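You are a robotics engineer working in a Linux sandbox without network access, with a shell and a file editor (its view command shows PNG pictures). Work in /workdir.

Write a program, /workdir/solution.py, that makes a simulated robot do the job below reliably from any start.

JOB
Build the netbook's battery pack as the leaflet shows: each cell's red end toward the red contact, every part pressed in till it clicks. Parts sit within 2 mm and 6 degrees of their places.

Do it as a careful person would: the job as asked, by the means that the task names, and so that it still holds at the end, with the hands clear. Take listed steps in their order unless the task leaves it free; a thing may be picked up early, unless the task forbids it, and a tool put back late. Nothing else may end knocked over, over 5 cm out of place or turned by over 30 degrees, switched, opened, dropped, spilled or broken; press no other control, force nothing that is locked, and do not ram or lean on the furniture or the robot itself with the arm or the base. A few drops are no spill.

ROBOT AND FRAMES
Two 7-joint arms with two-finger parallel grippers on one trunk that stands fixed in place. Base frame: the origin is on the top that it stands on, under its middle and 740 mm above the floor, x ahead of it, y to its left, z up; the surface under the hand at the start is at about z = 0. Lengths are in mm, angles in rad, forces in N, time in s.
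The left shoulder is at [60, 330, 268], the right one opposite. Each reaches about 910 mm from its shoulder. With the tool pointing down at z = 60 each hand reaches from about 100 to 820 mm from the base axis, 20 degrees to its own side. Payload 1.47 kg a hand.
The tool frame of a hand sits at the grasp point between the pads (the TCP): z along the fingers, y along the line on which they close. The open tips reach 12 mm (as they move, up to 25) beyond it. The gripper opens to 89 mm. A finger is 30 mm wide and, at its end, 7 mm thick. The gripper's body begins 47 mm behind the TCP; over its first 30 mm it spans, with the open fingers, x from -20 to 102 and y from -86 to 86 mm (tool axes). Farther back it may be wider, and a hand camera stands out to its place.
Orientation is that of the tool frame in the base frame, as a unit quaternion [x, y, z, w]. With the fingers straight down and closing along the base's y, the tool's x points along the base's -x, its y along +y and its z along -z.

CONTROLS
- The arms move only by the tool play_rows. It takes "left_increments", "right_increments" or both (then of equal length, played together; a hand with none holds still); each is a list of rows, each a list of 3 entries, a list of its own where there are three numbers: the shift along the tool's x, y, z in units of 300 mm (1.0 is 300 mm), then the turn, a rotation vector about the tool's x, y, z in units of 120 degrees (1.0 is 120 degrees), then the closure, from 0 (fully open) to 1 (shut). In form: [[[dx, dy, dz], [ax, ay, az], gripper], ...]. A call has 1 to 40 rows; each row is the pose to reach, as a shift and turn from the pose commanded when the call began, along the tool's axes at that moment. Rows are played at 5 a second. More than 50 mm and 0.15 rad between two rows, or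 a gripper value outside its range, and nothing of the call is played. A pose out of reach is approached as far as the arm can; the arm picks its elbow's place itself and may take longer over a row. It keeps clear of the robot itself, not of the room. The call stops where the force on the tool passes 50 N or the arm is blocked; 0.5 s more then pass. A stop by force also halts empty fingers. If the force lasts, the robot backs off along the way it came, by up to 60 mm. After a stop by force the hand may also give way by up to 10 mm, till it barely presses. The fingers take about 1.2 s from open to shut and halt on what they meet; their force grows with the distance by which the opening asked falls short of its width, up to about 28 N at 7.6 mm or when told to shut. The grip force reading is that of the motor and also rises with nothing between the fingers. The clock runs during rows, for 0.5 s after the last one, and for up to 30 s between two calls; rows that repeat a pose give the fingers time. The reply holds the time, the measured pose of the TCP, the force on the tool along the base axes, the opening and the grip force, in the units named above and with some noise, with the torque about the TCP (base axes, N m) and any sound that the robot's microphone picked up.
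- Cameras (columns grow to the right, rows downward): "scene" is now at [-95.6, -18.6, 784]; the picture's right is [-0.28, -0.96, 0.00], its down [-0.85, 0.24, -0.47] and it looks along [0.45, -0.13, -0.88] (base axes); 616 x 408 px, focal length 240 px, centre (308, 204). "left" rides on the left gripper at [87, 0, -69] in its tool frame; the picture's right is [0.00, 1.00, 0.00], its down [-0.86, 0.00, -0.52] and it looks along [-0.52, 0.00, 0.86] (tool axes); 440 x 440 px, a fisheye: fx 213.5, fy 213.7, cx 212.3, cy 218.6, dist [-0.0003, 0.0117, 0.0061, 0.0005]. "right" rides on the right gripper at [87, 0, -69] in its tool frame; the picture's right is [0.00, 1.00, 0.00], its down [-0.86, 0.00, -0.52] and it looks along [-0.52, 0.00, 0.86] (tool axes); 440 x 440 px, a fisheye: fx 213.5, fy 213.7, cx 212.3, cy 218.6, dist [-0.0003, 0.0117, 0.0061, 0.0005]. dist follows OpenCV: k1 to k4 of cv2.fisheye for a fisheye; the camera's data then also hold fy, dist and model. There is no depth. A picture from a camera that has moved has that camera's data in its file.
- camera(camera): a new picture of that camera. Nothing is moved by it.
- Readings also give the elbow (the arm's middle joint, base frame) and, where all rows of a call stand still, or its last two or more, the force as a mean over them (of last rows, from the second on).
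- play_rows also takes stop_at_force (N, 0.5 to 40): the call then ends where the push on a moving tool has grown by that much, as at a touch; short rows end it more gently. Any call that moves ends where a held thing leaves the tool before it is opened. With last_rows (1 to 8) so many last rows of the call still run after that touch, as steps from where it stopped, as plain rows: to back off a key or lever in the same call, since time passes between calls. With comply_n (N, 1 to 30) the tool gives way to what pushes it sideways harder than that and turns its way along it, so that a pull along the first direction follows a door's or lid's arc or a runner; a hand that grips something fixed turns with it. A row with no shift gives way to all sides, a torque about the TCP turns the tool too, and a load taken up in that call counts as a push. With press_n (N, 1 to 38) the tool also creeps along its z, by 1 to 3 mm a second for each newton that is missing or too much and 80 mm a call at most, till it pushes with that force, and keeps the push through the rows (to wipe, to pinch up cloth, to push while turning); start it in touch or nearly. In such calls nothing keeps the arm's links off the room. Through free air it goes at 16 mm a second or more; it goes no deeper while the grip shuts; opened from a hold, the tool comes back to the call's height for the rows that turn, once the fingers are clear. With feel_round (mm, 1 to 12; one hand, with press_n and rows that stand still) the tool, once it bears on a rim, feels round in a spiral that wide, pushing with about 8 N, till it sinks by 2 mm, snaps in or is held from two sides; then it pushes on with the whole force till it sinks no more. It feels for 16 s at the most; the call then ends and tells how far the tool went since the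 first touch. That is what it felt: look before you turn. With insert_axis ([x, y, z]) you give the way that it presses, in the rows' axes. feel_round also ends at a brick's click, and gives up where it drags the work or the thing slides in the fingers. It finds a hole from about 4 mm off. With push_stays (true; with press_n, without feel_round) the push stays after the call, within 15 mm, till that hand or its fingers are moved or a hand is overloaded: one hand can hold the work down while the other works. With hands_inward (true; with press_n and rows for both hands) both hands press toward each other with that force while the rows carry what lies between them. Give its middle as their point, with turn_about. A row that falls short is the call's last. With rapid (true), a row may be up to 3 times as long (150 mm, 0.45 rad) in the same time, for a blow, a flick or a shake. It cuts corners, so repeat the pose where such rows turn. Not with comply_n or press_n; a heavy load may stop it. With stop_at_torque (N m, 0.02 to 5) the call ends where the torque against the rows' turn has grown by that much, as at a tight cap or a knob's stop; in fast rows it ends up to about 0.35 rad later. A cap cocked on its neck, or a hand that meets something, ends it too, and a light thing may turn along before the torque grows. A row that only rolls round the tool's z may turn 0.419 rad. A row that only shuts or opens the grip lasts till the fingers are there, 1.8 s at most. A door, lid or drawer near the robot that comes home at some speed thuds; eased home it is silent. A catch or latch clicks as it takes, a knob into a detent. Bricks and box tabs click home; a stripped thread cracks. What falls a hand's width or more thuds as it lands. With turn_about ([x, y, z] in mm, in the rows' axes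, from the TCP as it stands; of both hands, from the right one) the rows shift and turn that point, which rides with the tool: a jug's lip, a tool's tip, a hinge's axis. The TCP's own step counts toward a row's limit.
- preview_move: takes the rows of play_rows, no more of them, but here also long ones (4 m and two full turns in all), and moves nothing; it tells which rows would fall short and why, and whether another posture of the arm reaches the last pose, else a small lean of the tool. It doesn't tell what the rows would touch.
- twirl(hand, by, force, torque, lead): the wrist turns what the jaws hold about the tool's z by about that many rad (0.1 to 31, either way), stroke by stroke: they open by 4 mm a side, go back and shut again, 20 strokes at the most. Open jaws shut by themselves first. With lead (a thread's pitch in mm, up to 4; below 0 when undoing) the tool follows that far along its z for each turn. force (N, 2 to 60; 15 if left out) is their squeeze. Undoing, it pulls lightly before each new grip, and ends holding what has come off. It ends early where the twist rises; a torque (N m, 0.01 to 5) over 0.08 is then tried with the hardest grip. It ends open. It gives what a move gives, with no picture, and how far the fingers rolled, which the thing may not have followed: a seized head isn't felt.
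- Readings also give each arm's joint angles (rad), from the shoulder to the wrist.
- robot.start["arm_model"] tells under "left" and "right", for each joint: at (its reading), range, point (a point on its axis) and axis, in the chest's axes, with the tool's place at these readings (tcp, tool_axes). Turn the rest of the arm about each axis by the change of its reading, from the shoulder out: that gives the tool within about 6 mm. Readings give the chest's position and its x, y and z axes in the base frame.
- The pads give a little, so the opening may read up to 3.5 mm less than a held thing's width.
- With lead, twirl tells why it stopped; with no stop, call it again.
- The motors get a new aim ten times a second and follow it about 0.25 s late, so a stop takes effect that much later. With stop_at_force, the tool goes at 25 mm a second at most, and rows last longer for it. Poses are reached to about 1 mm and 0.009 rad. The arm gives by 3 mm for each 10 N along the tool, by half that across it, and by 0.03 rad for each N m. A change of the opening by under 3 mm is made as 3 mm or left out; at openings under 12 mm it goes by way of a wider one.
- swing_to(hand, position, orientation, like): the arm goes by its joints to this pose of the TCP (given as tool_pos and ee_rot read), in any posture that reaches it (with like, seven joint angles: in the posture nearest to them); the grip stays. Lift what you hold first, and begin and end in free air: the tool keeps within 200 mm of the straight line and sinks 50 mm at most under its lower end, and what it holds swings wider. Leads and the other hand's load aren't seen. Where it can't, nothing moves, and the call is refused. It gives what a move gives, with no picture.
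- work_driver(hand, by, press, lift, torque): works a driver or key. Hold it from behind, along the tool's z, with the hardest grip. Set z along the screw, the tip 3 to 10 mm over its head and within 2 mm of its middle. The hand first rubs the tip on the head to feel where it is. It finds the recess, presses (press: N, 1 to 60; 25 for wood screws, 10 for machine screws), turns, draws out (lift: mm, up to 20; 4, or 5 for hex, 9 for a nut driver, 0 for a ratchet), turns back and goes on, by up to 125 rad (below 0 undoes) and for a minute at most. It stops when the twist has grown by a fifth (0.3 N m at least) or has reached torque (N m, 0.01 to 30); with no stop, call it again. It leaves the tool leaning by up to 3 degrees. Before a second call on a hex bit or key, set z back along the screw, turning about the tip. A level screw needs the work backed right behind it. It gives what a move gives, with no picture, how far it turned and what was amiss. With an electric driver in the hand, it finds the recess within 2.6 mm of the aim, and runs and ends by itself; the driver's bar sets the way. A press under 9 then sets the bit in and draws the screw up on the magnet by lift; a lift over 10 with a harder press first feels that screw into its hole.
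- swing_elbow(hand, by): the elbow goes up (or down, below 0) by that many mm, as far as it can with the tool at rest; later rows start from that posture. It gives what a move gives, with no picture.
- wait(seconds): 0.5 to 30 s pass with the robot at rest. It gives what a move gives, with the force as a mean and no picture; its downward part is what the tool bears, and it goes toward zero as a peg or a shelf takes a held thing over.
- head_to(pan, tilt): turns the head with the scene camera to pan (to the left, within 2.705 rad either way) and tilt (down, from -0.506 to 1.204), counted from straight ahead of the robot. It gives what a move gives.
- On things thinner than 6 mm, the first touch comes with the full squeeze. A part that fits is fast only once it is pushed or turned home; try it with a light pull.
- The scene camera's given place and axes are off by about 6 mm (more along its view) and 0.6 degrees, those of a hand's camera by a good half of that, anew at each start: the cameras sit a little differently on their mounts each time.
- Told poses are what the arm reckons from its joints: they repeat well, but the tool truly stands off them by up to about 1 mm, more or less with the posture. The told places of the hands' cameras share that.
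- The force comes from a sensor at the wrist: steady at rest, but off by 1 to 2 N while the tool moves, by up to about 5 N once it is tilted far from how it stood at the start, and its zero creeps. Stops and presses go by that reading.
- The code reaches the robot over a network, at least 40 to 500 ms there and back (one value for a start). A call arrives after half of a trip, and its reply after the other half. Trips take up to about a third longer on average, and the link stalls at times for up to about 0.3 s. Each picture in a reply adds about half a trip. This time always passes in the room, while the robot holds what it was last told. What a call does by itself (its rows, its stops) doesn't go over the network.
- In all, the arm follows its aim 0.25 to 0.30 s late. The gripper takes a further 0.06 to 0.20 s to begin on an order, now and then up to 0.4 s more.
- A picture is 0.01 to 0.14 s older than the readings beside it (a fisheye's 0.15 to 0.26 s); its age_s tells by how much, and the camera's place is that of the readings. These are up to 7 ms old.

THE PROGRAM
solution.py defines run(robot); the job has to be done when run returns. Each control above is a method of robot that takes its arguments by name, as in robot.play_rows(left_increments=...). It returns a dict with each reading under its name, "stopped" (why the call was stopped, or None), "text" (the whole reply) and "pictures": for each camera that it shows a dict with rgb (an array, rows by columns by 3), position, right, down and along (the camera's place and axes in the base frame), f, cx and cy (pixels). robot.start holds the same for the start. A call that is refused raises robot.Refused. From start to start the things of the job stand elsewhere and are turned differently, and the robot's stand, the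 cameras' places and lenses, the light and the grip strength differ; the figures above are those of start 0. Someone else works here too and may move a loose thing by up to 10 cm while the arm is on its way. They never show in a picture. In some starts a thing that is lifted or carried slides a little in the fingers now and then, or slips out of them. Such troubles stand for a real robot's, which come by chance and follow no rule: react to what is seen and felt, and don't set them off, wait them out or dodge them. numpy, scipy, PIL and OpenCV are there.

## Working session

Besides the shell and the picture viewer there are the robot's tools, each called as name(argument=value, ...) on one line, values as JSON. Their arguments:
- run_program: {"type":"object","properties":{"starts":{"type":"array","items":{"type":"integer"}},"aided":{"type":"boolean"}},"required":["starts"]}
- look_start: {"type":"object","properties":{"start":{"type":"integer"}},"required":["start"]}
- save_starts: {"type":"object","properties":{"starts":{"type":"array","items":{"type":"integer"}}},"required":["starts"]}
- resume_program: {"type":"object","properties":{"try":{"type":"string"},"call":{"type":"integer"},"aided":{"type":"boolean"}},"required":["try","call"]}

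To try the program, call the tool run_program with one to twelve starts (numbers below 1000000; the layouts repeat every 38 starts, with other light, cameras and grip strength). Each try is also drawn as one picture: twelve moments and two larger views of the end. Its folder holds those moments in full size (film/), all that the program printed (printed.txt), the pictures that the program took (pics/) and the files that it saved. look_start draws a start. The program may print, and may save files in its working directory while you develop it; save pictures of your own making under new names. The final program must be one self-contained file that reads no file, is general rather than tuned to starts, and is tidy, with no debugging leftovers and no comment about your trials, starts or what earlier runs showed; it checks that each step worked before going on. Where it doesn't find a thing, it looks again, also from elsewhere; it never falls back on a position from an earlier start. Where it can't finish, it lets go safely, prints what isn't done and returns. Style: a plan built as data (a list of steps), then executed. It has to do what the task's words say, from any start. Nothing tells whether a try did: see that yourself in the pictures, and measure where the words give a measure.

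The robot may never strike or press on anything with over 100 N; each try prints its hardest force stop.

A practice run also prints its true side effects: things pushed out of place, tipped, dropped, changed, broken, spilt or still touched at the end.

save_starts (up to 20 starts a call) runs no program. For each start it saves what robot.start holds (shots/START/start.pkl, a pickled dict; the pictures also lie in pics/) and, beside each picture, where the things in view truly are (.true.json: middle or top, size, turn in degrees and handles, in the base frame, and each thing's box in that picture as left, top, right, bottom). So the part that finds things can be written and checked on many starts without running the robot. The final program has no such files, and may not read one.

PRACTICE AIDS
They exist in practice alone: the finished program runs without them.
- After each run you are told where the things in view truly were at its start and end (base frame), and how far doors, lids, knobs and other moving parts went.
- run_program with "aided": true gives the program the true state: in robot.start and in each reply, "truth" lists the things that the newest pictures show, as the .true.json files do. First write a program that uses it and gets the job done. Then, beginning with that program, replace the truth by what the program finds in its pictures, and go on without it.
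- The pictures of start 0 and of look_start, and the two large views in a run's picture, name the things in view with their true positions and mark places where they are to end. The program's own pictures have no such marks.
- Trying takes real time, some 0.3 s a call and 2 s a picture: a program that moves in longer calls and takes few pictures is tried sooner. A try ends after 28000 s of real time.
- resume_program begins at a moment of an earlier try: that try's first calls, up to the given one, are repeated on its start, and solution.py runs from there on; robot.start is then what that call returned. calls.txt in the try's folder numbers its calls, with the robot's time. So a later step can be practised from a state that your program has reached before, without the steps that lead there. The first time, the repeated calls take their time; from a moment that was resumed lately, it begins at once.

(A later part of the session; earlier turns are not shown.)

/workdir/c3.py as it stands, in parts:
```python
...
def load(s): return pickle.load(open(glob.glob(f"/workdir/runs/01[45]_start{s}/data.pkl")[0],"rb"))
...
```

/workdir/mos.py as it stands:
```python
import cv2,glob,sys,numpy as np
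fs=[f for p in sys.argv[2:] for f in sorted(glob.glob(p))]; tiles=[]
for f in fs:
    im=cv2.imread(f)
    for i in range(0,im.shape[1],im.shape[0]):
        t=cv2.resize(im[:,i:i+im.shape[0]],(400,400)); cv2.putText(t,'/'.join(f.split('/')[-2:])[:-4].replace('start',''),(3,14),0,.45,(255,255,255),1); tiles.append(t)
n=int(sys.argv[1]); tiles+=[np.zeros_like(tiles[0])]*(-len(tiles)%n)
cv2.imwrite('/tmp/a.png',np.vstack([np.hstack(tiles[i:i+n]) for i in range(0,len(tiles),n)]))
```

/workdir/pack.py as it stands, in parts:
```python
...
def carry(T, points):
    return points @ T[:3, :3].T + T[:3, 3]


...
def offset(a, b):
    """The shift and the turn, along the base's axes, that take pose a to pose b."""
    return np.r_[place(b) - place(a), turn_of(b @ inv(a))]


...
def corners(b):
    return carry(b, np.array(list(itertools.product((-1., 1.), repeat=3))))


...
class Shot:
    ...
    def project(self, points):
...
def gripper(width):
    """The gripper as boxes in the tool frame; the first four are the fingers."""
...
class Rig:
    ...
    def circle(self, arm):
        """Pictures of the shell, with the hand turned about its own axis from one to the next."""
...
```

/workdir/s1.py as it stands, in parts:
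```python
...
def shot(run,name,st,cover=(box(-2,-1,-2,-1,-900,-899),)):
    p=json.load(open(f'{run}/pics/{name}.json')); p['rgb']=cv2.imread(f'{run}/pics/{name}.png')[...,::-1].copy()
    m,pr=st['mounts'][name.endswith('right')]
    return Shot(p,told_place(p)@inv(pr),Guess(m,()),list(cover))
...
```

View /workdir/runs/023_start3/film.png

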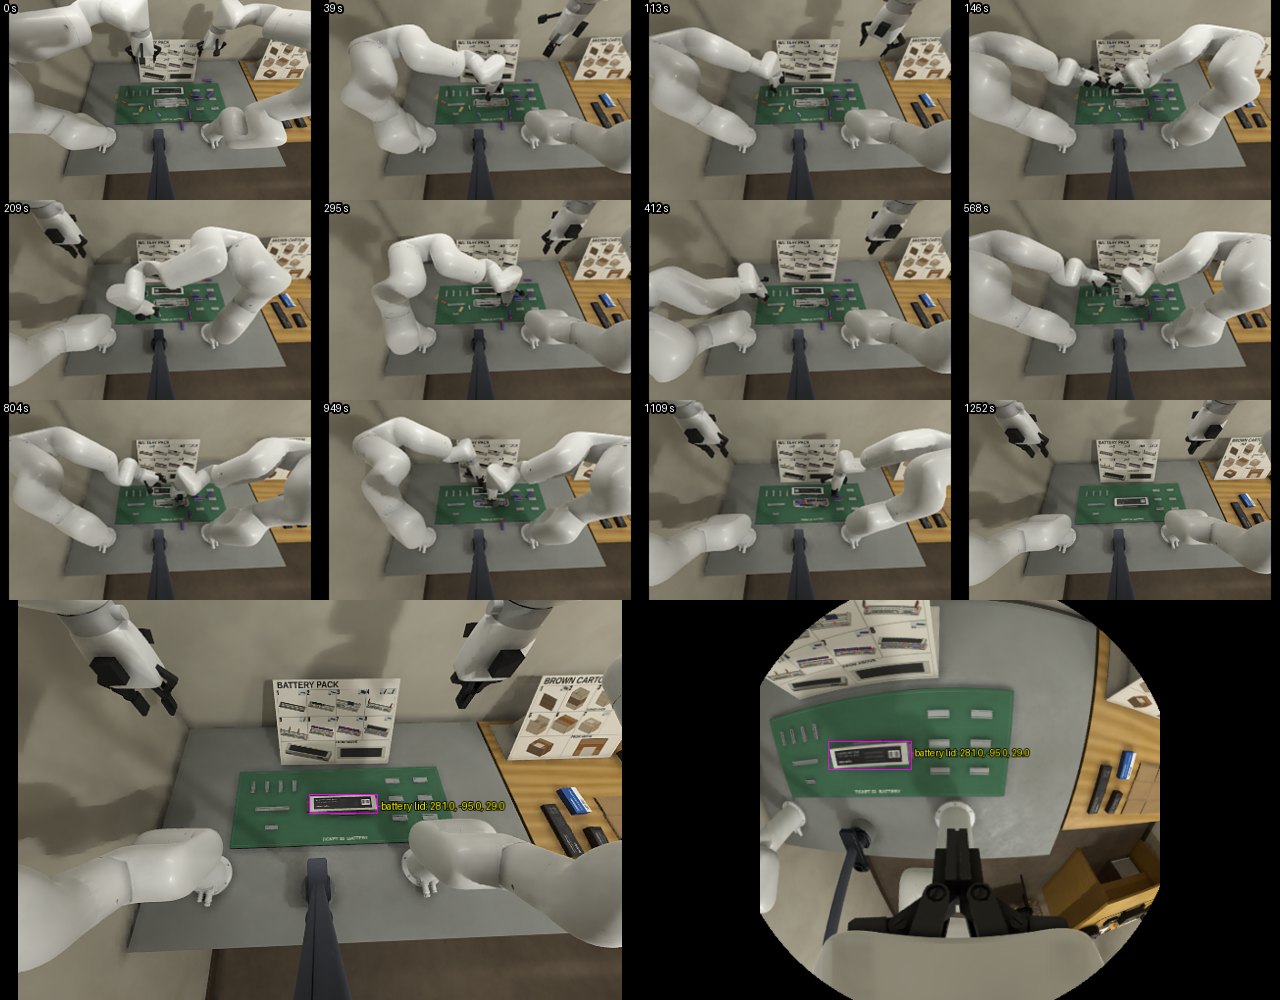

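```bash
cd /workdir; cp pack.py pack_v1.py; for s in 2 3 4 40; do echo == $s; grep -n -B3 -A1 "SETBACK" runs/023_start$s/log.txt | grep -A4 -B4 "slipped" | cut -c1-220 | head -24; done
```

```text
== 2
114-#121 220s present right 
115-#122 222s    swing r [258.0, -33.0, 155.0] q[1.0, -0.3, 0.0, 2.6, 0.0, 0.9, 0.1] dq0.01 w34.0 
116-#123 223s    swing r [339.0, -240.0, 103.0] q[0.0, 0.2, 0.0, 2.3, 0.4, 1.4, 0.3] dq0.52 w0.0 stopped (right hand): the held thing left the tool; the commanded pose is now the measured one
117:#123 223s SETBACK present the blade connector slipped out of the right hand
118:#123 223s SETBACK hand_over the blade connector slipped out of the right hand
119-#123 223s back_off 
--
365-#367 619s    swing l [364.0, 135.0, 83.0] q[0.5, -0.1, 0.1, 2.6, 0.0, 0.6, 0.2] dq0.01 w50.4 
366-#368 621s    swing l [330.0, 330.0, 428.0] q[-0.0, -0.6, 0.0, 2.0, 0.0, 1.8, 0.0] dq0.00 w50.4 
367-#369 623s    swing r [335.0, -9.0, 151.0] q[0.9, -0.1, 0.0, 2.3, -0.0, 0.9, -2.3] dq0.41 w0.0 stopped (right hand): the held thing left the tool; the commanded pose is now the measured one
368:#369 623s SETBACK insert the yellow contact slipped out of the right hand
369-#369 623s back_off 
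--
381-#383 647s    swing r [389.0, -207.0, 73.0] q[0.4, -0.1, 0.0, 2.7, 0.0, 0.6, -1.2] dq0.03 w0.0 
382-#385 648s   find_top sup [0.82] moved [-0.2, -0.0, 0.7, 0.0, -0.2, -0.0] err[-0.3, -0.4, 0.1] true yaw180.0 tilt117
== 3
--
410-#406 649s    rows r n3 d[0.1, -0.2, 12.6] a[-0.0, -0.3, -0.1] feel 4 -> [260.4, 95.0, 151.1] F[0.0, -1.2, 1.1] w14.8 
411-#407 651s    rows r n1 d[0.0, 0.0, 0.0] a[0.0, 0.0, 0.0] feel None -> [260.1, 95.2, 150.8] F[-0.3, -1.4, 0.9] w5.8 
412-#408 652s    rows l n1 d[-0.0, -0.0, 0.0] a[0.0, 0.0, -0.0] feel None -> [306.7, 95.1, 137.8] F[-0.1, -0.1, -0.1] w50.4 stopped in row 1 (right hand): the held thing left the tool; heard: thud
413:#408 652s SETBACK hand_over the yellow contact slipped out of the right hand
414-#408 652s back_off 
== 4
132-#139 224s insert right 
133-#140 226s    swing l [330.0, 330.0, 428.0] q[-0.0, -0.6, 0.0, 2.0, 0.0, 1.8, -0.0] dq0.01 w44.1 
134-#141 228s    swing r [308.0, -118.0, 79.0] q[0.7, -0.2, 0.0, 2.7, 0.0, 0.6, -0.9] dq0.07 w0.0 stopped (right hand): the held thing left the tool; the commanded pose is now the measured one
135:#141 228s SETBACK insert the blade connector slipped out of the right hand
136-#141 228s back_off 
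--
167-#173 271s    rows l n1 d[0.0, 0.0, 0.0] a[-0.0, -0.0, 0.0] feel None -> [354.0, 144.5, 97.1] F[0.2, 0.2, 6.2] w0.0 
168-#174 274s    rows l n1 d[0.0, 0.0, 0.0] a[-0.0, 0.0, 0.0] feel None -> [354.7, 145.0, 99.5] F[-0.9, 0.0, -0.5] w16.7 
== 40
--
287-#284 423s    rows r n3 d[-0.2, 0.3, 12.9] a[-0.2, -0.1, 0.3] feel 4 -> [347.5, -244.5, 101.0] F[-0.1, -0.1, 0.1] w14.8 
288-#285 424s    rows r n1 d[-0.0, -0.0, 0.0] a[-0.0, 0.0, 0.0] feel None -> [347.1, -245.4, 101.0] F[-1.3, 0.1, 0.4] w5.6 
289-#286 426s    rows l n1 d[0.0, -0.0, 0.0] a[0.0, 0.0, 0.0] feel None -> [322.8, -230.5, 104.3] F[0.1, 0.9, -0.8] w50.4 stopped in row 1 (right hand): the held thing left the tool;
290:#286 426s SETBACK hand_over the red contact slipped out of the right hand
291-#286 426s back_off 
--
516-#520 750s    swing r [447.0, -620.0, 297.0] q[-0.8, -0.4, 0.0, 2.6, -1.2, 0.1, 0.5] dq0.03 w28.0 
517-#521 753s    swing r [236.0, -417.0, 82.0] q[-0.7, 0.1, 0.0, 2.5, -2.9, -0.8, -1.1] dq0.05 w28.0 
```

```bash
cd /workdir && grep -h "end cpu" runs/023*/log.txt; awk '/^#(24[0-9]|2[5-8][0-9]) /' runs/023_start40/log.txt | cut -c1-200 | head -75
```

```text
#758 1324s end cpu 339
#756 1252s end cpu 238
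#193 307s end cpu 93
#927 1317s end cpu 248
#240 369s    rows l n2 d[-0.1, 0.0, 27.1] a[0.1, -0.0, -0.0] feel 6 -> [336.2, 297.1, 50.2] F[-0.1, 0.4, -0.2] w51.6 
#241 370s    rows l n3 d[0.0, 0.2, 12.7] a[0.1, -0.0, -0.0] feel 4 -> [336.5, 297.9, 37.1] F[-0.6, 0.5, -0.5] w51.6 
#242 371s    rows l n1 d[0.0, 0.0, 0.0] a[-0.0, -0.0, 0.0] feel None -> [336.5, 297.9, 37.2] F[-0.6, 0.5, -0.2] w40.4 
#243 373s    rows l n6 d[-0.5, -0.0, -45.0] a[-0.0, -0.0, 0.0] feel None -> [336.0, 297.4, 82.8] F[-0.5, 0.6, -1.0] w40.4 
#243 373s ===== red contact cpu 102
#243 373s hand_over left 
#243 373s present left 
#244 376s    swing l [325.0, -232.0, 174.0] q[1.2, 0.3, 0.0, 2.0, -1.2, 0.5, -1.4] dq0.03 w40.4 
#245 377s    swing l [325.0, -232.0, 104.0] q[1.2, 0.4, 0.0, 2.0, -1.5, 0.5, -1.2] dq0.01 w40.4 
#246 379s    rows r n1 d[0.0, 0.0, 0.0] a[-0.0, -0.0, 0.0] feel None -> [330.2, -330.0, 428.3] F[-0.4, 0.1, -0.1] w34.8 
#247 381s    swing r [367.0, -256.0, 122.0] q[-0.0, 0.2, 0.0, 2.2, 0.3, 1.5, -1.2] dq0.03 w34.8 
#251 383s   gauge sup [0.64, 0.31] moved [-0.0, -1.4, 1.4, -2.0, -0.1, -0.3] err[2.1, -1.5, 1.0] true yaw150.0 tilt46 lens[0.0, 0.0, -0.1, -0.0, 0.0, -0.0] lens[0.0, 0.0, -0.0, -0.0, 0.0, -0.0]
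#252 384s    rows r n1 d[-0.0, -0.0, 0.0] a[-0.0, 0.0, -0.0] feel None -> [366.6, -255.6, 122.5] F[-0.4, -0.3, -0.2] w14.8 
#252 384s close_on right w5.0 gap5.0 cost0.5 tool [0.0, 0.0, 29.5] x[1.0, 0.0, 0.0] z[0.0, 0.0, -1.0]
#253 386s    rows r n1 d[-0.2, 0.1, 15.8] a[-1.9, -0.2, 0.3] feel 6 -> [357.1, -250.7, 111.3] F[-0.3, -0.3, 0.1] w14.8 
#254 387s    rows r n1 d[0.2, -0.1, 0.1] a[-0.2, 0.1, -0.0] feel 6 -> [357.1, -249.7, 111.1] F[-0.5, -0.3, 0.1] w14.8 
#255 388s    rows r n3 d[-0.4, -0.1, 12.8] a[0.3, 0.2, -0.1] feel 4 -> [348.9, -246.0, 101.7] F[-0.3, -0.4, 0.1] w14.8 
#256 389s    rows r n1 d[0.0, 0.0, -0.0] a[-0.0, 0.0, -0.0] feel None -> [349.4, -246.2, 102.5] F[0.4, -0.9, 1.9] w0.0 
#257 390s    rows r n1 d[0.0, -0.0, 0.0] a[-0.0, 0.0, -0.0] feel None -> [349.4, -246.2, 101.5] F[-0.5, -0.4, -0.1] w14.8 
#258 391s    rows r n3 d[0.0, 0.0, -35.0] a[-0.0, 0.0, -0.0] feel None -> [369.7, -258.5, 126.9] F[-0.4, -0.2, -0.1] w14.8 
#258 391s SETBACK close_on the fingers missed the red contact
#258 391s SETBACK hand_over the fingers missed the red contact
#258 391s back_off 
#258 391s ===== red contact cpu 103
#258 391s hand_over left 
#259 394s    swing r [330.0, -330.0, 428.0] q[0.0, -0.6, 0.0, 2.0, 0.0, 1.8, 0.0] dq0.00 w14.8 
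#259 394s present left 
#260 395s    swing l [323.0, -231.0, 104.0] q[1.2, 0.4, 0.0, 2.0, -1.4, 0.5, -1.2] dq0.00 w40.4 
#261 396s    rows r n1 d[0.0, 0.0, 0.0] a[0.0, 0.0, 0.0] feel None -> [329.9, -330.5, 427.6] F[-0.7, -0.1, -0.1] w34.8 
#262 398s    swing r [366.0, -255.0, 123.0] q[-0.0, 0.2, 0.0, 2.2, 0.3, 1.5, -1.2] dq0.02 w34.8 
#266 401s   gauge sup [0.63, 0.31] moved [0.0, -0.5, 0.4, -0.8, 0.0, 0.1] err[2.6, -1.8, 0.8] true yaw150.0 tilt47 lens[-0.0, -0.0, 0.0, -0.0, -0.0, 0.0] lens[-0.0, -0.0, 0.0, 0.0, -0.0, 0.0]
#267 402s    rows r n1 d[0.0, 0.0, 0.0] a[-0.0, -0.0, 0.0] feel None -> [365.7, -255.8, 122.8] F[-0.2, -0.2, 0.1] w14.8 
#267 402s close_on right w5.0 gap5.0 cost0.5 tool [0.0, 0.0, 29.5] x[1.0, -0.0, 0.0] z[0.0, 0.0, -1.0]
#268 404s    rows r n1 d[0.5, -0.3, 16.8] a[-0.8, 0.1, -0.1] feel 6 -> [355.5, -249.0, 110.3] F[-0.7, -0.2, -0.2] w14.8 
#269 404s    rows r n1 d[-0.1, -0.0, -0.3] a[-0.1, -0.0, 0.1] feel 6 -> [355.5, -249.2, 110.5] F[-0.4, -0.3, -0.2] w14.8 
#270 406s    rows r n3 d[-0.1, 0.0, 12.5] a[-0.3, -0.1, 0.1] feel 4 -> [348.2, -244.9, 101.9] F[-0.8, -0.4, -0.2] w14.8 
#271 407s    rows r n1 d[-0.0, -0.0, 0.0] a[0.0, 0.0, 0.0] feel None -> [348.6, -245.2, 102.4] F[0.4, -0.9, 1.3] w0.0 
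#272 408s    rows r n1 d[-0.0, 0.0, 0.0] a[0.0, 0.0, 0.0] feel None -> [348.5, -245.1, 102.3] F[-0.3, -0.7, 0.0] w14.8 
#273 409s    rows r n3 d[0.0, 0.0, -35.0] a[0.0, -0.0, -0.0] feel None -> [369.4, -256.7, 127.8] F[-0.6, -0.3, -0.2] w14.8 
#273 409s SETBACK close_on the fingers missed the red contact
#273 409s SETBACK hand_over the fingers missed the red contact
#273 409s back_off 
#273 409s ===== red contact cpu 104
#273 409s hand_over left 
#274 412s    swing r [330.0, -330.0, 428.0] q[0.0, -0.6, 0.0, 2.0, 0.0, 1.8, 0.0] dq0.01 w14.8 
#274 412s present left 
#275 413s    swing l [323.0, -231.0, 104.0] q[1.2, 0.4, 0.0, 2.0, -1.4, 0.4, -1.2] dq0.01 w40.4 
#276 414s    rows r n1 d[0.0, 0.0, 0.0] a[0.0, -0.0, 0.0] feel None -> [329.5, -330.3, 427.8] F[-0.4, 0.0, 0.0] w34.8 
#277 416s    swing r [366.0, -256.0, 123.0] q[-0.0, 0.2, 0.0, 2.2, 0.3, 1.5, -1.2] dq0.02 w34.8 
#281 419s   gauge sup [0.61, 0.31] moved [0.0, 0.1, -0.1, -0.7, -0.0, -0.1] err[2.4, -2.0, 0.8] true yaw150.0 tilt47 lens[-0.0, -0.0, 0.0, 0.0, -0.0, 0.0] lens[-0.0, 0.0, -0.0, -0.0, -0.0, -0.0]
#282 420s    rows r n1 d[-0.0, -0.0, 0.0] a[-0.0, -0.0, -0.0] feel None -> [366.1, -256.0, 123.0] F[-0.5, -0.3, -0.1] w14.8 
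#282 420s close_on right w5.0 gap5.0 cost0.5 tool [0.0, 0.0, 29.5] x[1.0, -0.0, 0.0] z[0.0, 0.0, -1.0]
#283 422s    rows r n1 d[0.3, -0.8, 17.4] a[-0.6, 0.0, 0.1] feel 6 -> [355.3, -249.2, 111.0] F[-0.5, -0.4, 0.1] w14.8 
#284 423s    rows r n3 d[-0.2, 0.3, 12.9] a[-0.2, -0.1, 0.3] feel 4 -> [347.5, -244.5, 101.0] F[-0.1, -0.1, 0.1] w14.8 
#285 424s    rows r n1 d[-0.0, -0.0, 0.0] a[-0.0, 0.0, 0.0] feel None -> [347.1, -245.4, 101.0] F[-1.3, 0.1, 0.4] w5.6 
#286 426s    rows l n1 d[0.0, -0.0, 0.0] a[0.0, 0.0, 0.0] feel None -> [322.8, -230.5, 104.3] F[0.1, 0.9, -0.8] w50.4 stopped in row 1 (right hand): the held thing left the tool;
#286 426s SETBACK hand_over the red contact slipped out of the right hand
#286 426s back_off 
#286 426s ===== red contact cpu 105
#286 426s pick 
#287 429s    swing r [330.0, -330.0, 428.0] q[0.0, -0.6, 0.0, 2.0, 0.0, 1.8, 0.0] dq0.00 w0.0 
#287 429s locate left 
#288 432s    swing l [336.0, -237.0, 86.0] q[1.1, 0.7, 0.0, 1.5, 0.0, 1.0, -2.0] dq0.04 w50.4 
```

```bash
cd /workdir && for s in 2 3 4 40; do echo == $s; grep -E "=====|gauge sup|hand_over (l|r)|insert (l|r)|close_on|SETBACK (pick|hand_over|insert|press)" runs/023_start$s/log.txt | grep -v "=====" | sed -E 's/lens.*//; s/tool (\[[^]]*\]) x(\[[^]]*\]) z(\[[^]]*\])/\1 z\3/; s/ [0-9]+s / /' | grep -E "gauge|SETBACK|close_on" | grep -v "no room" | cut -c1-170 | head -34; done
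```

```text
== 2
#60 close_on left w19.0 gap5 cost2.2 [36.0, 23.2, 0.0] z[0.0, -1.0, 0.0]
#73   gauge sup [0.52, 0.17] moved [-0.8, -1.0, -0.1, 0.0, -0.3, 0.1] err[-0.5, -0.8, -1.2] true yaw0.0 tilt45 
#74 close_on right w7.0 gap5.0 cost0.9 [0.0, 0.0, 27.6] z[0.0, 0.0, -1.0]
#90   gauge sup [0.29, 0.47] moved [-0.5, -0.2, -0.1, -0.3, 0.3, 0.1] err[-0.6, -0.2, 0.4] true yaw-90.0 tilt0 body[-0.2, 0.0, 0.0, 0.0, -0.0, -0.0] 
#117 close_on right w34.0 gap5 cost3.9 [0.0, 23.8, 9.0] z[0.0, -1.0, 0.0]
#123 SETBACK hand_over the blade connector slipped out of the right hand
#140 close_on right w34.0 gap5 cost3.1 [0.0, 21.6, 0.0] z[0.0, -1.0, 0.0]
#153   gauge sup [0.42, 0.04] moved [0.0, -0.1, 0.6, 0.6, 0.1, -0.1] err[-1.2, 0.3, 0.3] true yaw0.0 tilt45 
#154 close_on left w7.0 gap5.0 cost1.4 [0.0, 0.0, 27.6] z[0.0, 0.0, -1.0]
#167   gauge sup [0.53, 0.53] moved [-0.7, 0.2, 0.3, 0.0, 0.5, -0.1] err[0.3, 0.0, 0.5] true yaw-90.0 tilt1 body[0.2, -0.0, -0.0, 0.0, 0.0, 0.0] 
#177   gauge sup [0.55, 0.43] moved [0.0, 0.1, -0.2, -0.0, -0.3, -0.1] err[-0.3, 0.1, 0.5] true yaw-89.0 tilt1 body[0.2, -0.0, 0.0, 0.0, 0.0, 0.0] 
#238 close_on left w41.0 gap5 cost7.5 [0.0, 26.2, -0.1] z[0.0, -0.87, 0.5]
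#249   gauge sup [0.46, 0.37] moved [0.0, -0.2, -0.2, -0.1, 0.4, 0.3] err[-0.2, 0.5, -0.6] true yaw150.0 tilt60 
#250 close_on right w5.0 gap5.0 cost0.5 [0.0, 0.0, 29.5] z[0.0, 0.0, -1.0]
#264   gauge sup [0.2, 0.26] moved [-1.2, 0.1, -0.3, 0.1, -0.5, -0.1] err[0.3, 0.2, 0.5] true yaw-90.0 tilt0 body[0.0, -0.1, 0.0, -0.0, -0.0, -0.0] 
#290 close_on left w41.0 gap5 cost3.8 [0.0, 24.2, 9.0] z[0.0, -1.0, 0.0]
#302   gauge sup [0.62, 0.36] moved [-0.0, -1.0, 1.7, -0.9, -0.1, -0.0] err[2.1, -0.9, 0.5] true yaw151.0 tilt46 
#303 close_on right w5.0 gap5.0 cost0.5 [0.0, 0.0, 29.5] z[0.0, 0.0, -1.0]
#319   gauge sup [0.27, 0.51] moved [0.1, -0.2, -2.4, -0.5, 1.6, -0.1] err[-0.7, -0.5, -0.7] true yaw90.0 tilt2 body[-0.0, -0.0, 0.0, -0.0, 0.0, 0.0] 
#349 close_on left w41.0 gap5 cost2.5 [0.0, 22.0, -6.0] z[0.0, -1.0, 0.0]
#360   gauge sup [0.38, 0.3] moved [0.0, -1.1, 0.8, 1.9, 0.1, -0.1] err[1.0, -0.8, 0.3] true yaw150.0 tilt46 
#361 close_on right w5.0 gap5.0 cost0.5 [0.0, 0.0, 29.5] z[0.0, 0.0, -1.0]
#369 SETBACK insert the yellow contact slipped out of the right hand
#431 close_on right w41.0 gap1.5 cost5.4 [0.0, 22.0, -6.0] z[0.0, -1.0, 0.0]
#434 SETBACK close_on the fingers met something beside the yellow contact
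#434 SETBACK pick the fingers met something beside the yellow contact
#460 close_on right w41.0 gap5 cost8.2 [0.0, 26.2, -0.1] z[0.0, -0.87, 0.5]
#472   gauge sup [0.61, 0.36] moved [0.1, -0.4, 1.6, -1.4, -0.1, 0.0] err[-1.1, 2.1, 0.5] true yaw-91.0 tilt60 
#473 close_on left w5.0 gap5.0 cost0.5 [0.0, 0.0, 29.5] z[0.0, 0.0, -1.0]
#486   gauge sup [0.42, 0.61] moved [-1.0, 0.3, -2.0, 0.6, 0.9, 0.4] err[-0.6, 0.2, 0.3] true yaw90.0 tilt1 body[0.0, 0.1, 0.0, 0.0, 0.0, 0.0] 
#575 close_on right w41.0 gap1.5 cost4.8 [0.0, 22.0, -6.0] z[0.0, -1.0, 0.0]
#579 SETBACK close_on the fingers met something beside the yellow contact
#579 SETBACK pick the fingers met something beside the yellow contact
#603 close_on left w41.0 gap1.5 cost4.8 [0.0, 23.0, -6.0] z[0.0, -1.0, 0.0]
== 3
#58 close_on left w19.0 gap5 cost2.2 [39.0, 23.2, 0.0] z[0.0, -1.0, 0.0]
#72   gauge sup [0.58, 0.14] moved [-3.6, -2.8, -0.0, -0.1, -0.3, -0.1] err[-3.6, -1.6, -1.9] true yaw0.0 tilt45 
#73 close_on right w7.0 gap5.0 cost0.7 [0.0, 0.0, 27.6] z[0.0, 0.0, -1.0]
#86   gauge sup [0.27, 0.41] moved [1.7, -0.4, 0.6, 0.2, 0.2, 0.6] err[-1.0, -0.1, -0.2] true yaw-90.0 tilt0 body[-0.3, -0.1, 0.0, -0.0, -0.0, -0.1] 
#115 close_on right w34.0 gap5 cost3.2 [0.0, 22.6, -6.0] z[0.0, -1.0, 0.0]
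#127   gauge sup [0.47, 0.11] moved [-0.0, -1.0, -1.6, -2.1, -0.0, -0.0] err[-1.2, -0.6, -1.8] true yaw90.0 tilt45 
#128 close_on left w7.0 gap5.0 cost1.4 [0.0, 0.0, 27.6] z[0.0, 0.0, -1.0]
#142   gauge sup [0.59, 0.51] moved [0.1, 0.2, 3.0, 0.0, 0.3, -0.2] err[-0.3, -0.1, 0.7] true yaw90.0 tilt1 body[0.0, 0.0, 0.0, -0.0, -0.0, -0.0] 
#150   gauge sup [0.62, 0.42] moved [-0.0, 0.0, -0.2, 0.0, 0.8, -0.1] err[-0.3, -0.9, 0.5] true yaw91.0 tilt1 body[0.0, 0.0, 0.0, -0.0, -0.0, -0.0] 
#189 close_on left w41.0 gap5 cost2.5 [0.0, 22.0, -6.0] z[0.0, -1.0, 0.0]
#204   gauge sup [0.12, 0.27] moved [0.0, -1.8, -1.5, -2.3, 0.2, 0.1] err[-0.2, 0.2, -2.1] true yaw30.0 tilt45 
#205 close_on right w5.0 gap5.0 cost0.5 [0.0, 0.0, 29.5] z[0.0, 0.0, -1.0]
#219   gauge sup [0.3, 0.22] moved [-0.4, 0.0, -0.0, -0.1, -1.7, -0.2] err[0.2, -0.8, -0.6] true yaw-90.0 tilt1 body[-0.0, -0.1, 0.0, -0.0, -0.0, 0.0] 
#252 close_on left w41.0 gap5 cost3.6 [0.0, 24.2, 6.0] z[0.0, -1.0, 0.0]
#268   gauge sup [0.56, 0.32] moved [-0.0, -1.1, -1.4, 2.0, 0.4, -0.4] err[-0.0, 0.4, -1.7] true yaw90.0 tilt46 
#269 close_on right w5.0 gap5.0 cost0.5 [0.0, 0.0, 29.5] z[0.0, 0.0, -1.0]
#282   gauge sup [0.26, 0.42] moved [-0.6, -0.5, 0.7, -0.1, 1.2, -0.6] err[-0.5, -1.4, -0.5] true yaw90.0 tilt1 body[-0.0, 0.1, 0.0, 0.0, 0.0, 0.1] 
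#306 close_on left w41.0 gap5 cost2.5 [0.0, 22.0, -3.0] z[0.0, -1.0, 0.0]
#320   gauge sup [0.43, 0.39] moved [0.0, -1.2, 1.3, -2.0, 0.2, -0.5] err[-1.9, -1.4, 1.1] true yaw29.0 tilt45 
#321 close_on right w5.0 gap5.0 cost0.5 [0.0, 0.0, 29.5] z[0.0, 0.0, -1.0]
#336   gauge sup [0.43, 0.42] moved [0.4, 0.1, -1.0, 0.6, 0.8, -0.1] err[-0.6, 0.0, 0.2] true yaw-90.0 tilt2 body[0.0, 0.1, 0.0, -0.0, -0.0, 0.0] 
#345   gauge sup [0.4, 0.4] moved [0.1, 0.2, -0.4, 0.2, 0.1, 0.0] err[-0.6, -0.8, 0.4] true yaw-90.0 tilt2 body[-0.0, 0.1, 0.0, -0.0, -0.0, -0.0] 
#371 close_on left w41.0 gap3 cost6.1 [0.0, 23.0, -12.0] z[0.0, -1.0, 0.0]
#386   gauge sup [0.43, 0.29] moved [0.0, -1.8, 2.5, -1.9, 0.1, -0.7] err[-1.9, -1.0, 1.2] true yaw30.0 tilt46 
#387 close_on right w5.0 gap5.0 cost0.5 [0.0, 0.0, 29.5] z[0.0, 0.0, -1.0]
#393 SETBACK close_on the fingers missed the yellow contact
#393 SETBACK hand_over the fingers missed the yellow contact
#403   gauge sup [0.65, 0.35] moved [0.0, 0.5, -0.7, -0.2, -0.3, 0.0] err[-1.6, -0.3, 0.5] true yaw0.0 tilt47 
#404 close_on right w5.0 gap5.0 cost0.5 [0.0, 0.0, 29.5] z[0.0, 0.0, -1.0]
#408 SETBACK hand_over the yellow contact slipped out of the right hand
#450 close_on left w41.0 gap5 cost2.5 [0.0, 22.0, 6.0] z[0.0, -1.0, 0.0]
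#465   gauge sup [0.65, 0.2] moved [-0.0, -1.3, -1.6, 0.7, 0.2, 0.2] err[-0.6, 0.8, -2.0] true yaw120.0 tilt45 
#466 close_on right w5.0 gap5.0 cost0.5 [0.0, 0.0, 29.5] z[0.0, 0.0, -1.0]
#481   gauge sup [0.39, 0.41] moved [-0.7, -0.1, 2.0, -0.2, -0.8, 0.3] err[-0.3, -0.2, -0.4] true yaw90.0 tilt0 body[0.0, 0.1, 0.0, -0.0, -0.0, -0.0] 
== 4
#58 close_on left w19.0 gap5 cost2.9 [45.6, 25.2, 0.0] z[-0.26, -0.97, 0.0]
#70   gauge sup [0.51, 0.09] moved [-0.7, -0.5, -0.0, 0.1, 0.0, -0.4] err[-0.9, -0.5, -0.5] true yaw10.0 tilt46 
#71 close_on right w7.0 gap5.0 cost0.4 [0.0, 0.0, 27.6] z[0.0, 0.0, -1.0]
#84   gauge sup [0.27, 0.51] moved [0.3, -0.4, 1.1, -0.1, 0.0, 0.2] err[-0.5, 0.1, 0.7] true yaw-90.0 tilt0 body[0.1, 0.0, 0.0, 0.0, 0.0, -0.0] 
#94   gauge sup [0.28, 0.44] moved [-0.1, 0.1, -0.5, 0.2, 0.2, 0.1] err[-0.7, 0.2, -0.0] true yaw-90.0 tilt0 body[-0.1, -0.0, 0.0, 0.0, -0.0, -0.0] 
#119 close_on left w34.0 gap5 cost3.9 [0.0, 24.7, 2.6] z[0.0, -0.97, 0.26]
#133   gauge sup [0.48, 0.2] moved [-0.0, -0.1, 1.8, -0.3, 0.2, -0.2] err[-1.2, -1.0, 0.9] true yaw-60.0 tilt53 
#134 close_on right w7.0 gap5.0 cost1.4 [0.0, 0.0, 27.6] z[0.0, 0.0, -1.0]
#141 SETBACK insert the blade connector slipped out of the right hand
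#157 close_on right w34.0 gap5 cost3.4 [0.0, 23.8, 6.0] z[0.0, -1.0, 0.0]
#169   gauge sup [0.1, 0.37] moved [0.0, -7.2, -0.3, -3.3, -0.1, -0.1] err[3.7, -0.7, 0.7] true yaw-96.0 tilt14 
#170 close_on left w7.0 gap5.0 cost1.4 [0.0, 0.0, 27.6] z[0.0, 0.0, -1.0]
#175 SETBACK close_on the fingers missed the blade connector
#175 SETBACK hand_over the fingers missed the blade connector
#185   gauge sup [0.23, 0.27] moved [0.1, 1.3, -2.2, 3.3, -0.2, -0.1] err[2.9, -1.0, 1.1] true yaw-97.0 tilt22 
#186 close_on left w7.0 gap5.0 cost1.4 [0.0, 0.0, 27.6] z[0.0, 0.0, -1.0]
#191 SETBACK insert the right arm cannot make way
#191 SETBACK insert the right arm cannot make way
#191 SETBACK insert the right arm cannot make way
== 40
#60 close_on left w19.0 gap5 cost2.1 [36.0, 22.2, 0.0] z[0.0, -1.0, 0.0]
#73   gauge sup [0.59, 0.13] moved [0.5, -1.7, 0.0, -0.2, 0.4, 1.6] err[0.8, -2.1, -1.0] true yaw0.0 tilt45 
#74 close_on right w7.0 gap5.0 cost0.6 [0.0, 0.0, 27.6] z[0.0, 0.0, -1.0]
#90   gauge sup [0.31, 0.42] moved [-0.4, -0.4, -1.3, -0.1, 0.4, 0.1] err[-0.8, 0.1, 0.1] true yaw-90.0 tilt0 body[-0.1, 0.0, 0.0, 0.0, -0.0, 0.0] 
#115 close_on right w34.0 gap5 cost3.8 [0.0, 23.8, 9.0] z[0.0, -1.0, 0.0]
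#130   gauge sup [0.44, 0.22] moved [0.1, 0.7, -0.4, -1.3, -0.0, 0.0] err[1.0, -0.3, 1.1] true yaw-120.0 tilt45 
#131 close_on left w7.0 gap5.0 cost1.4 [0.0, 0.0, 27.6] z[0.0, 0.0, -1.0]
#144   gauge sup [0.63, 0.22] moved [-0.4, -0.0, -0.0, 0.3, -0.5, -0.0] err[-0.3, 0.1, 0.6] true yaw-90.0 tilt1 body[0.1, -0.0, -0.0, 0.0, -0.0, -0.0] 
#154   gauge sup [0.64, 0.24] moved [0.2, 0.0, 0.0, 0.3, 0.2, 0.1] err[0.4, 1.0, -0.3] true yaw-90.0 tilt1 body[0.1, 0.0, -0.0, 0.0, 0.0, 0.0] 
#187 close_on left w41.0 gap5 cost7.1 [0.0, 26.2, -0.1] z[0.0, -0.87, 0.5]
#198   gauge sup [0.5, 0.41] moved [0.0, -0.9, -0.1, 1.8, 0.2, 0.2] err[0.1, -0.8, -0.8] true yaw151.0 tilt60 
#199 close_on right w5.0 gap5.0 cost0.5 [0.0, 0.0, 29.5] z[0.0, 0.0, -1.0]
#215   gauge sup [0.37, 0.31] moved [0.8, 0.1, 0.5, -0.2, -1.4, -0.2] err[-0.7, 0.1, 0.6] true yaw-90.0 tilt2 body[-0.1, 0.1, 0.0, -0.0, -0.0, -0.0] 
#239 close_on left w41.0 gap5 cost3.0 [0.0, 22.0, 12.0] z[0.0, -1.0, 0.0]
#251   gauge sup [0.64, 0.31] moved [-0.0, -1.4, 1.4, -2.0, -0.1, -0.3] err[2.1, -1.5, 1.0] true yaw150.0 tilt46 
#252 close_on right w5.0 gap5.0 cost0.5 [0.0, 0.0, 29.5] z[0.0, 0.0, -1.0]
#258 SETBACK close_on the fingers missed the red contact
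#258 SETBACK hand_over the fingers missed the red contact
#266   gauge sup [0.63, 0.31] moved [0.0, -0.5, 0.4, -0.8, 0.0, 0.1] err[2.6, -1.8, 0.8] true yaw150.0 tilt47 
#267 close_on right w5.0 gap5.0 cost0.5 [0.0, 0.0, 29.5] z[0.0, 0.0, -1.0]
#273 SETBACK close_on the fingers missed the red contact
#273 SETBACK hand_over the fingers missed the red contact
#281   gauge sup [0.61, 0.31] moved [0.0, 0.1, -0.1, -0.7, -0.0, -0.1] err[2.4, -2.0, 0.8] true yaw150.0 tilt47 
#282 close_on right w5.0 gap5.0 cost0.5 [0.0, 0.0, 29.5] z[0.0, 0.0, -1.0]
#286 SETBACK hand_over the red contact slipped out of the right hand
#300 close_on left w41.0 gap5 cost3.2 [0.0, 22.0, 9.0] z[0.0, -1.0, 0.0]
#313   gauge sup [0.5, 0.23] moved [-0.0, -0.7, -0.9, -2.3, -0.1, 0.0] err[-0.3, 0.3, -0.8] true yaw-91.0 tilt45 
#314 close_on right w5.0 gap5.0 cost0.5 [0.0, 0.0, 29.5] z[0.0, 0.0, -1.0]
#329   gauge sup [0.31, 0.45] moved [-0.1, -0.6, 0.7, -0.4, 0.1, 0.1] err[0.9, -0.3, -0.1] true yaw-90.0 tilt2 body[-0.1, -0.2, 0.0, -0.0, -0.0, -0.0] 
#359 close_on left w41.0 gap5 cost2.5 [0.0, 22.0, -6.0] z[0.0, -1.0, 0.0]
#370   gauge sup [0.35, 0.34] moved [0.0, -1.3, 1.6, -3.1, 0.0, -0.2] err[1.9, -1.8, 1.1] true yaw150.0 tilt45 
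#371 close_on right w5.0 gap5.0 cost0.5 [0.0, 0.0, 29.5] z[0.0, 0.0, -1.0]
#386   gauge sup [0.43, 0.41] moved [1.0, 0.4, -2.2, 0.9, -1.1, 0.2] err[0.1, 0.3, 0.7] true yaw-90.0 tilt3 body[0.0, 0.2, 0.0, 0.0, 0.0, -0.1] 
#398   gauge sup [0.4, 0.44] moved [0.1, 0.1, -0.3, 0.9, 0.2, -0.4] err[-0.4, 0.3, 0.4] true yaw-90.0 tilt2 body[0.0, 0.2, 0.0, -0.0, 0.0, -0.1] 
```

```bash
cd /workdir && python3 mos.py 4 'runs/023_start40/ov0251*' 'runs/023_start3/ov03[89]*gauge*' 'runs/023_start3/ov040*gauge*' 'runs/023_start4/ov01[23]*gauge*'; ls runs/023_start3/ | grep -E "ov0[34]" | tr '\n' ' '
```

```text
ov0302_find_top.jpg ov0306_pick.jpg ov0320_gauge.jpg ov0336_gauge.jpg ov0345_gauge.jpg ov0363_find.jpg ov0366_find_top.jpg ov0371_pick.jpg ov0386_gauge.jpg ov0403_gauge.jpg ov0443_find.jpg ov0446_find_top.jpg ov0450_pick.jpg ov0465_gauge.jpg ov0481_gauge.jpg 
```

View /tmp/a.png

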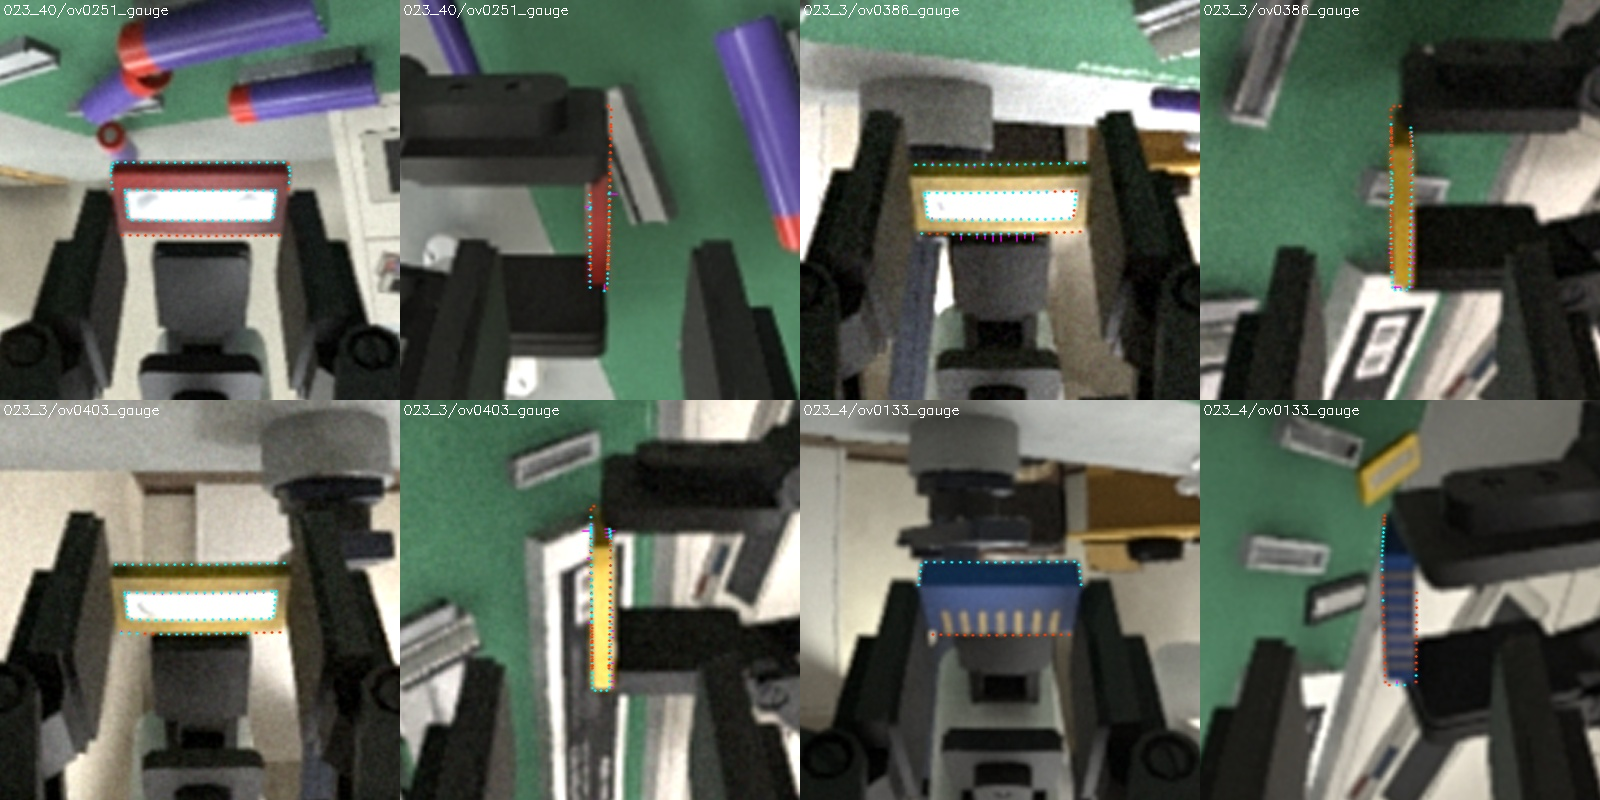

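```bash
cd /workdir && cat s1.py | head -20; cat vd.py; ls runs/023_start40/pics | head -8; ls runs/023_start40/pics | wc -l; grep -n "camera" runs/023_start40/calls.txt | sed -n 28,36p; cat runs/023_start40/pics/$(ls runs/023_start40/pics | grep json | sed -n 30p) | head -c 900
```

```text
from vd import *
import json
def shot(run,name,st,cover=(box(-2,-1,-2,-1,-900,-899),)):
    p=json.load(open(f'{run}/pics/{name}.json')); p['rgb']=cv2.imread(f'{run}/pics/{name}.png')[...,::-1].copy()
    m,pr=st['mounts'][name.endswith('right')]
    return Shot(p,told_place(p)@inv(pr),Guess(m,()),list(cover))
def rect(s,T,y,k=8):
    P=np.stack(np.meshgrid(np.arange(-26,26,1/k),y,np.arange(-14,14,1/k),indexing='ij'),-1)[:,0]
    return s.sample(s.rgb,s.project(carry(T,P))).transpose(1,0,2)[::-1]
if __name__=='__main__':
    run='runs/020_start2'; st=pickle.load(open(run+'/state256.pkl','rb'))
    T=frame((-0.97,0.25,0),(0.25,0.97,0),(415.2,147.1,14.7)); S=[shot(run,n,st) for n in('279_left','282_left','286_left')]
    g=Guess(T,(2,2,2,3,3,3),BLACK.shape); adjust([g],S,(),(2,1,1)); print(g.pose)
    up=np.sign(g.pose[2,1]); ims=[]
    for s in S:
        print(carry(inv(g.pose),place(s.camera)))
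        for w,h in ((17,4.5),):
            m=Guess(g.pose,(2,.01,2,.01,1,.01),{'grey':[corners(box(-w,w,up*2,up*2.05,-h,h))]}); adjust([m],[s],(),(2,1,1)); print('strip',carry(inv(g.pose),place(m.pose)))
            P,N=s.outline(m,'grey',()); miss,clear,_=s.edges('grey',P,N,1.5); L=carry(inv(m.pose),P); print([round(float(np.median(miss[q])),2) for q in (L[:,2]>h-.1,L[:,2]<-h+.1,L[:,0]>w-.1,L[:,0]<-w+.1)])
        ims.append(rect(s,g.pose,up*2))
"vision dev helpers"
from pack import *
import glob,pickle

CAMERA = frame(Y, (-0.52, 0, 0.86), (87, 0, -69))
np.set_printoptions(suppress=True,linewidth=200,precision=2)
def toldcam(p):
    M=np.array([p['right'],p['down'],p['along']],float).T; u,_,v=np.linalg.svd(M); T=pose(p['position']); T[:3,:3]=u@v; return T
def mk(d,bytool=True):
    mounts={s:Guess(np.eye(4),(2.5,2.5,6,.35,.35,.35)) for s in('left','right')}; shots=[]
    for s in d['shots']:
        sh=Shot(s['picture'],s['pose']@CAMERA if bytool else toldcam(s['picture']),mounts[s['side']],s['cover']); sh.tag=s['tag']; sh.side=s['side']; sh.raw=s; shots.append(sh)
    return mounts,shots
def overlay(sh,bodies,cover=(),k=3,centre=None,r=None,reach=1.5,size=None,base=None):
    if centre is None: o=np.zeros(2); W=sh.rgb.shape[1]*k; H=sh.rgb.shape[0]*k
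    else:
        c=sh.project(np.array(centre,float)); o=c-r; k=size/(2*r); W=H=size
    M=np.array([[k,0,-o[0]*k],[0,k,-o[1]*k]],float)
    src=np.clip(sh.rgb*1.2,0,255).astype(np.uint8) if base is None else np.dstack([np.uint8(255*sh.likeness(base))]*3)
    im=cv2.warpAffine(src,M,(W,H),flags=cv2.INTER_CUBIC)
    for b,col in ((b,c) for b in bodies for c in b.shape):
        P,N=sh.outline(b,col,cover)
        if len(P)<3: continue
        miss,clear,grain=sh.edges(col,P,N,reach)
        for p,q,c in zip((sh.project(P)-o)*k,(sh.project(P+N*miss[:,None])-o)*k,clear):
            if c>.3: cv2.line(im,tuple(np.int32(p*16)),tuple(np.int32(q*16)),(255,0,255),1,cv2.LINE_AA,4)
            cv2.circle(im,tuple(np.int32(p*16)),12,(0,255,255) if c>.3 else (255,60,0),-1,cv2.LINE_AA,4)
    return im
000_left.json
000_left.png
000_right.json
000_right.png
000_scene.json
000_scene.png
006_left.json
006_left.png
302
144:144 234.9 s camera
152:152 242.9 s camera
154:154 244.1 s camera
177:177 274.1 s camera
180:180 279.4 s camera
183:183 284.2 s camera
187:187 288.8 s camera
196:196 302.5 s camera
198:198 303.7 s camera
{"position": [457.9, -119.6, 185.7], "right": [0.8821, -0.0045, -0.4711], "down": [0.2407, -0.8554, 0.4587], "along": [-0.405, -0.518, -0.7535], "f": 213.5, "cx": 212.3, "cy": 218.6, "fy": 213.7, "dist": [-0.0003, 0.0117, 0.0061, 0.0005], "model": "fisheye", "age_s": 0.236}
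```

```bash
cd /workdir && cat > f1.py <<'E'
from s1 import *
import re,sys,os
def widths(run):
    w={'l':88.9,'r':88.9}; out={}
    for l in open(run+'/log.txt'):
        m=re.match(r'#(\d+) \d+s +(rows|swing) ([lr]) .* w([\d.]+)',l)
        if m: w[m[3]]=float(m[4]); out[int(m[1])]=dict(w)
    return lambda n,side: out[max([k for k in out if k<=n])][side[0]]
def laststate(run): return pickle.load(open(sorted(glob.glob(run+'/state*.pkl'),key=lambda f:int(re.findall(r'state(\d+)',f)[0]))[2],'rb'))
if __name__=='__main__':
  ims=[]
  for run,names in (('runs/023_start40',['006_left','239_left','249_left','251_right']),('runs/023_start3',['006_left','371_left','384_left','386_right'])):
    st=laststate(run); W=widths(run)
    for m,p in st['mounts']: print(offset(np.eye(4),inv(p)@m)*[1,1,1,57,57,57])
    for n in names:
        if not os.path.exists(f'{run}/pics/{n}.png'): n=min((os.path.basename(f)[:-4] for f in glob.glob(f'{run}/pics/*{n[3:]}.png')),key=lambda x:abs(int(x[:3])-int(n[:3])))
        s=shot(run,n,st); w=W(int(n[:3]),n[4:]); k=5
        c=s.project(carry(s.told,np.array([0,w/2,tip(w)-10]))); o=c-40
        im=cv2.warpAffine(np.clip(s.rgb**.7*6,0,255).astype(np.uint8),np.array([[k,0,-o[0]*k],[0,k,-o[1]*k]]),(400,400),flags=cv2.INTER_CUBIC)
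        for b in gripper(w)[:4]:
            P=corners(s.told@b)
            for i in range(8):
                for j in (1,2,4):
                    if i<i^j:
                        for t in np.linspace(0,1,9): cv2.circle(im,tuple(np.int32((s.project(P[i]*t+P[i^j]*(1-t))-o)*k*16)),12,(0,255,255),-1,cv2.LINE_AA,4)
        cv2.putText(im,f'{n} w{w}',(3,14),0,.5,(255,0,0),1); ims.append(im)
  cv2.imwrite('/tmp/a.png',np.vstack([np.hstack(ims[:4]),np.hstack(ims[4:])])[...,::-1])
E
export OMP_NUM_THREADS=1 OPENBLAS_NUM_THREADS=1; python3 f1.py
```

```text
[ 2.72 -1.17 -1.52 -0.28 -0.08 -0.14]
[ 0.53  1.59  3.07 -0.45  0.11 -0.15]
[ 0.58  1.5  -1.28  0.06 -0.32 -0.01]
[-0.57 -3.54 -3.65 -0.1  -0.29  0.18]
```

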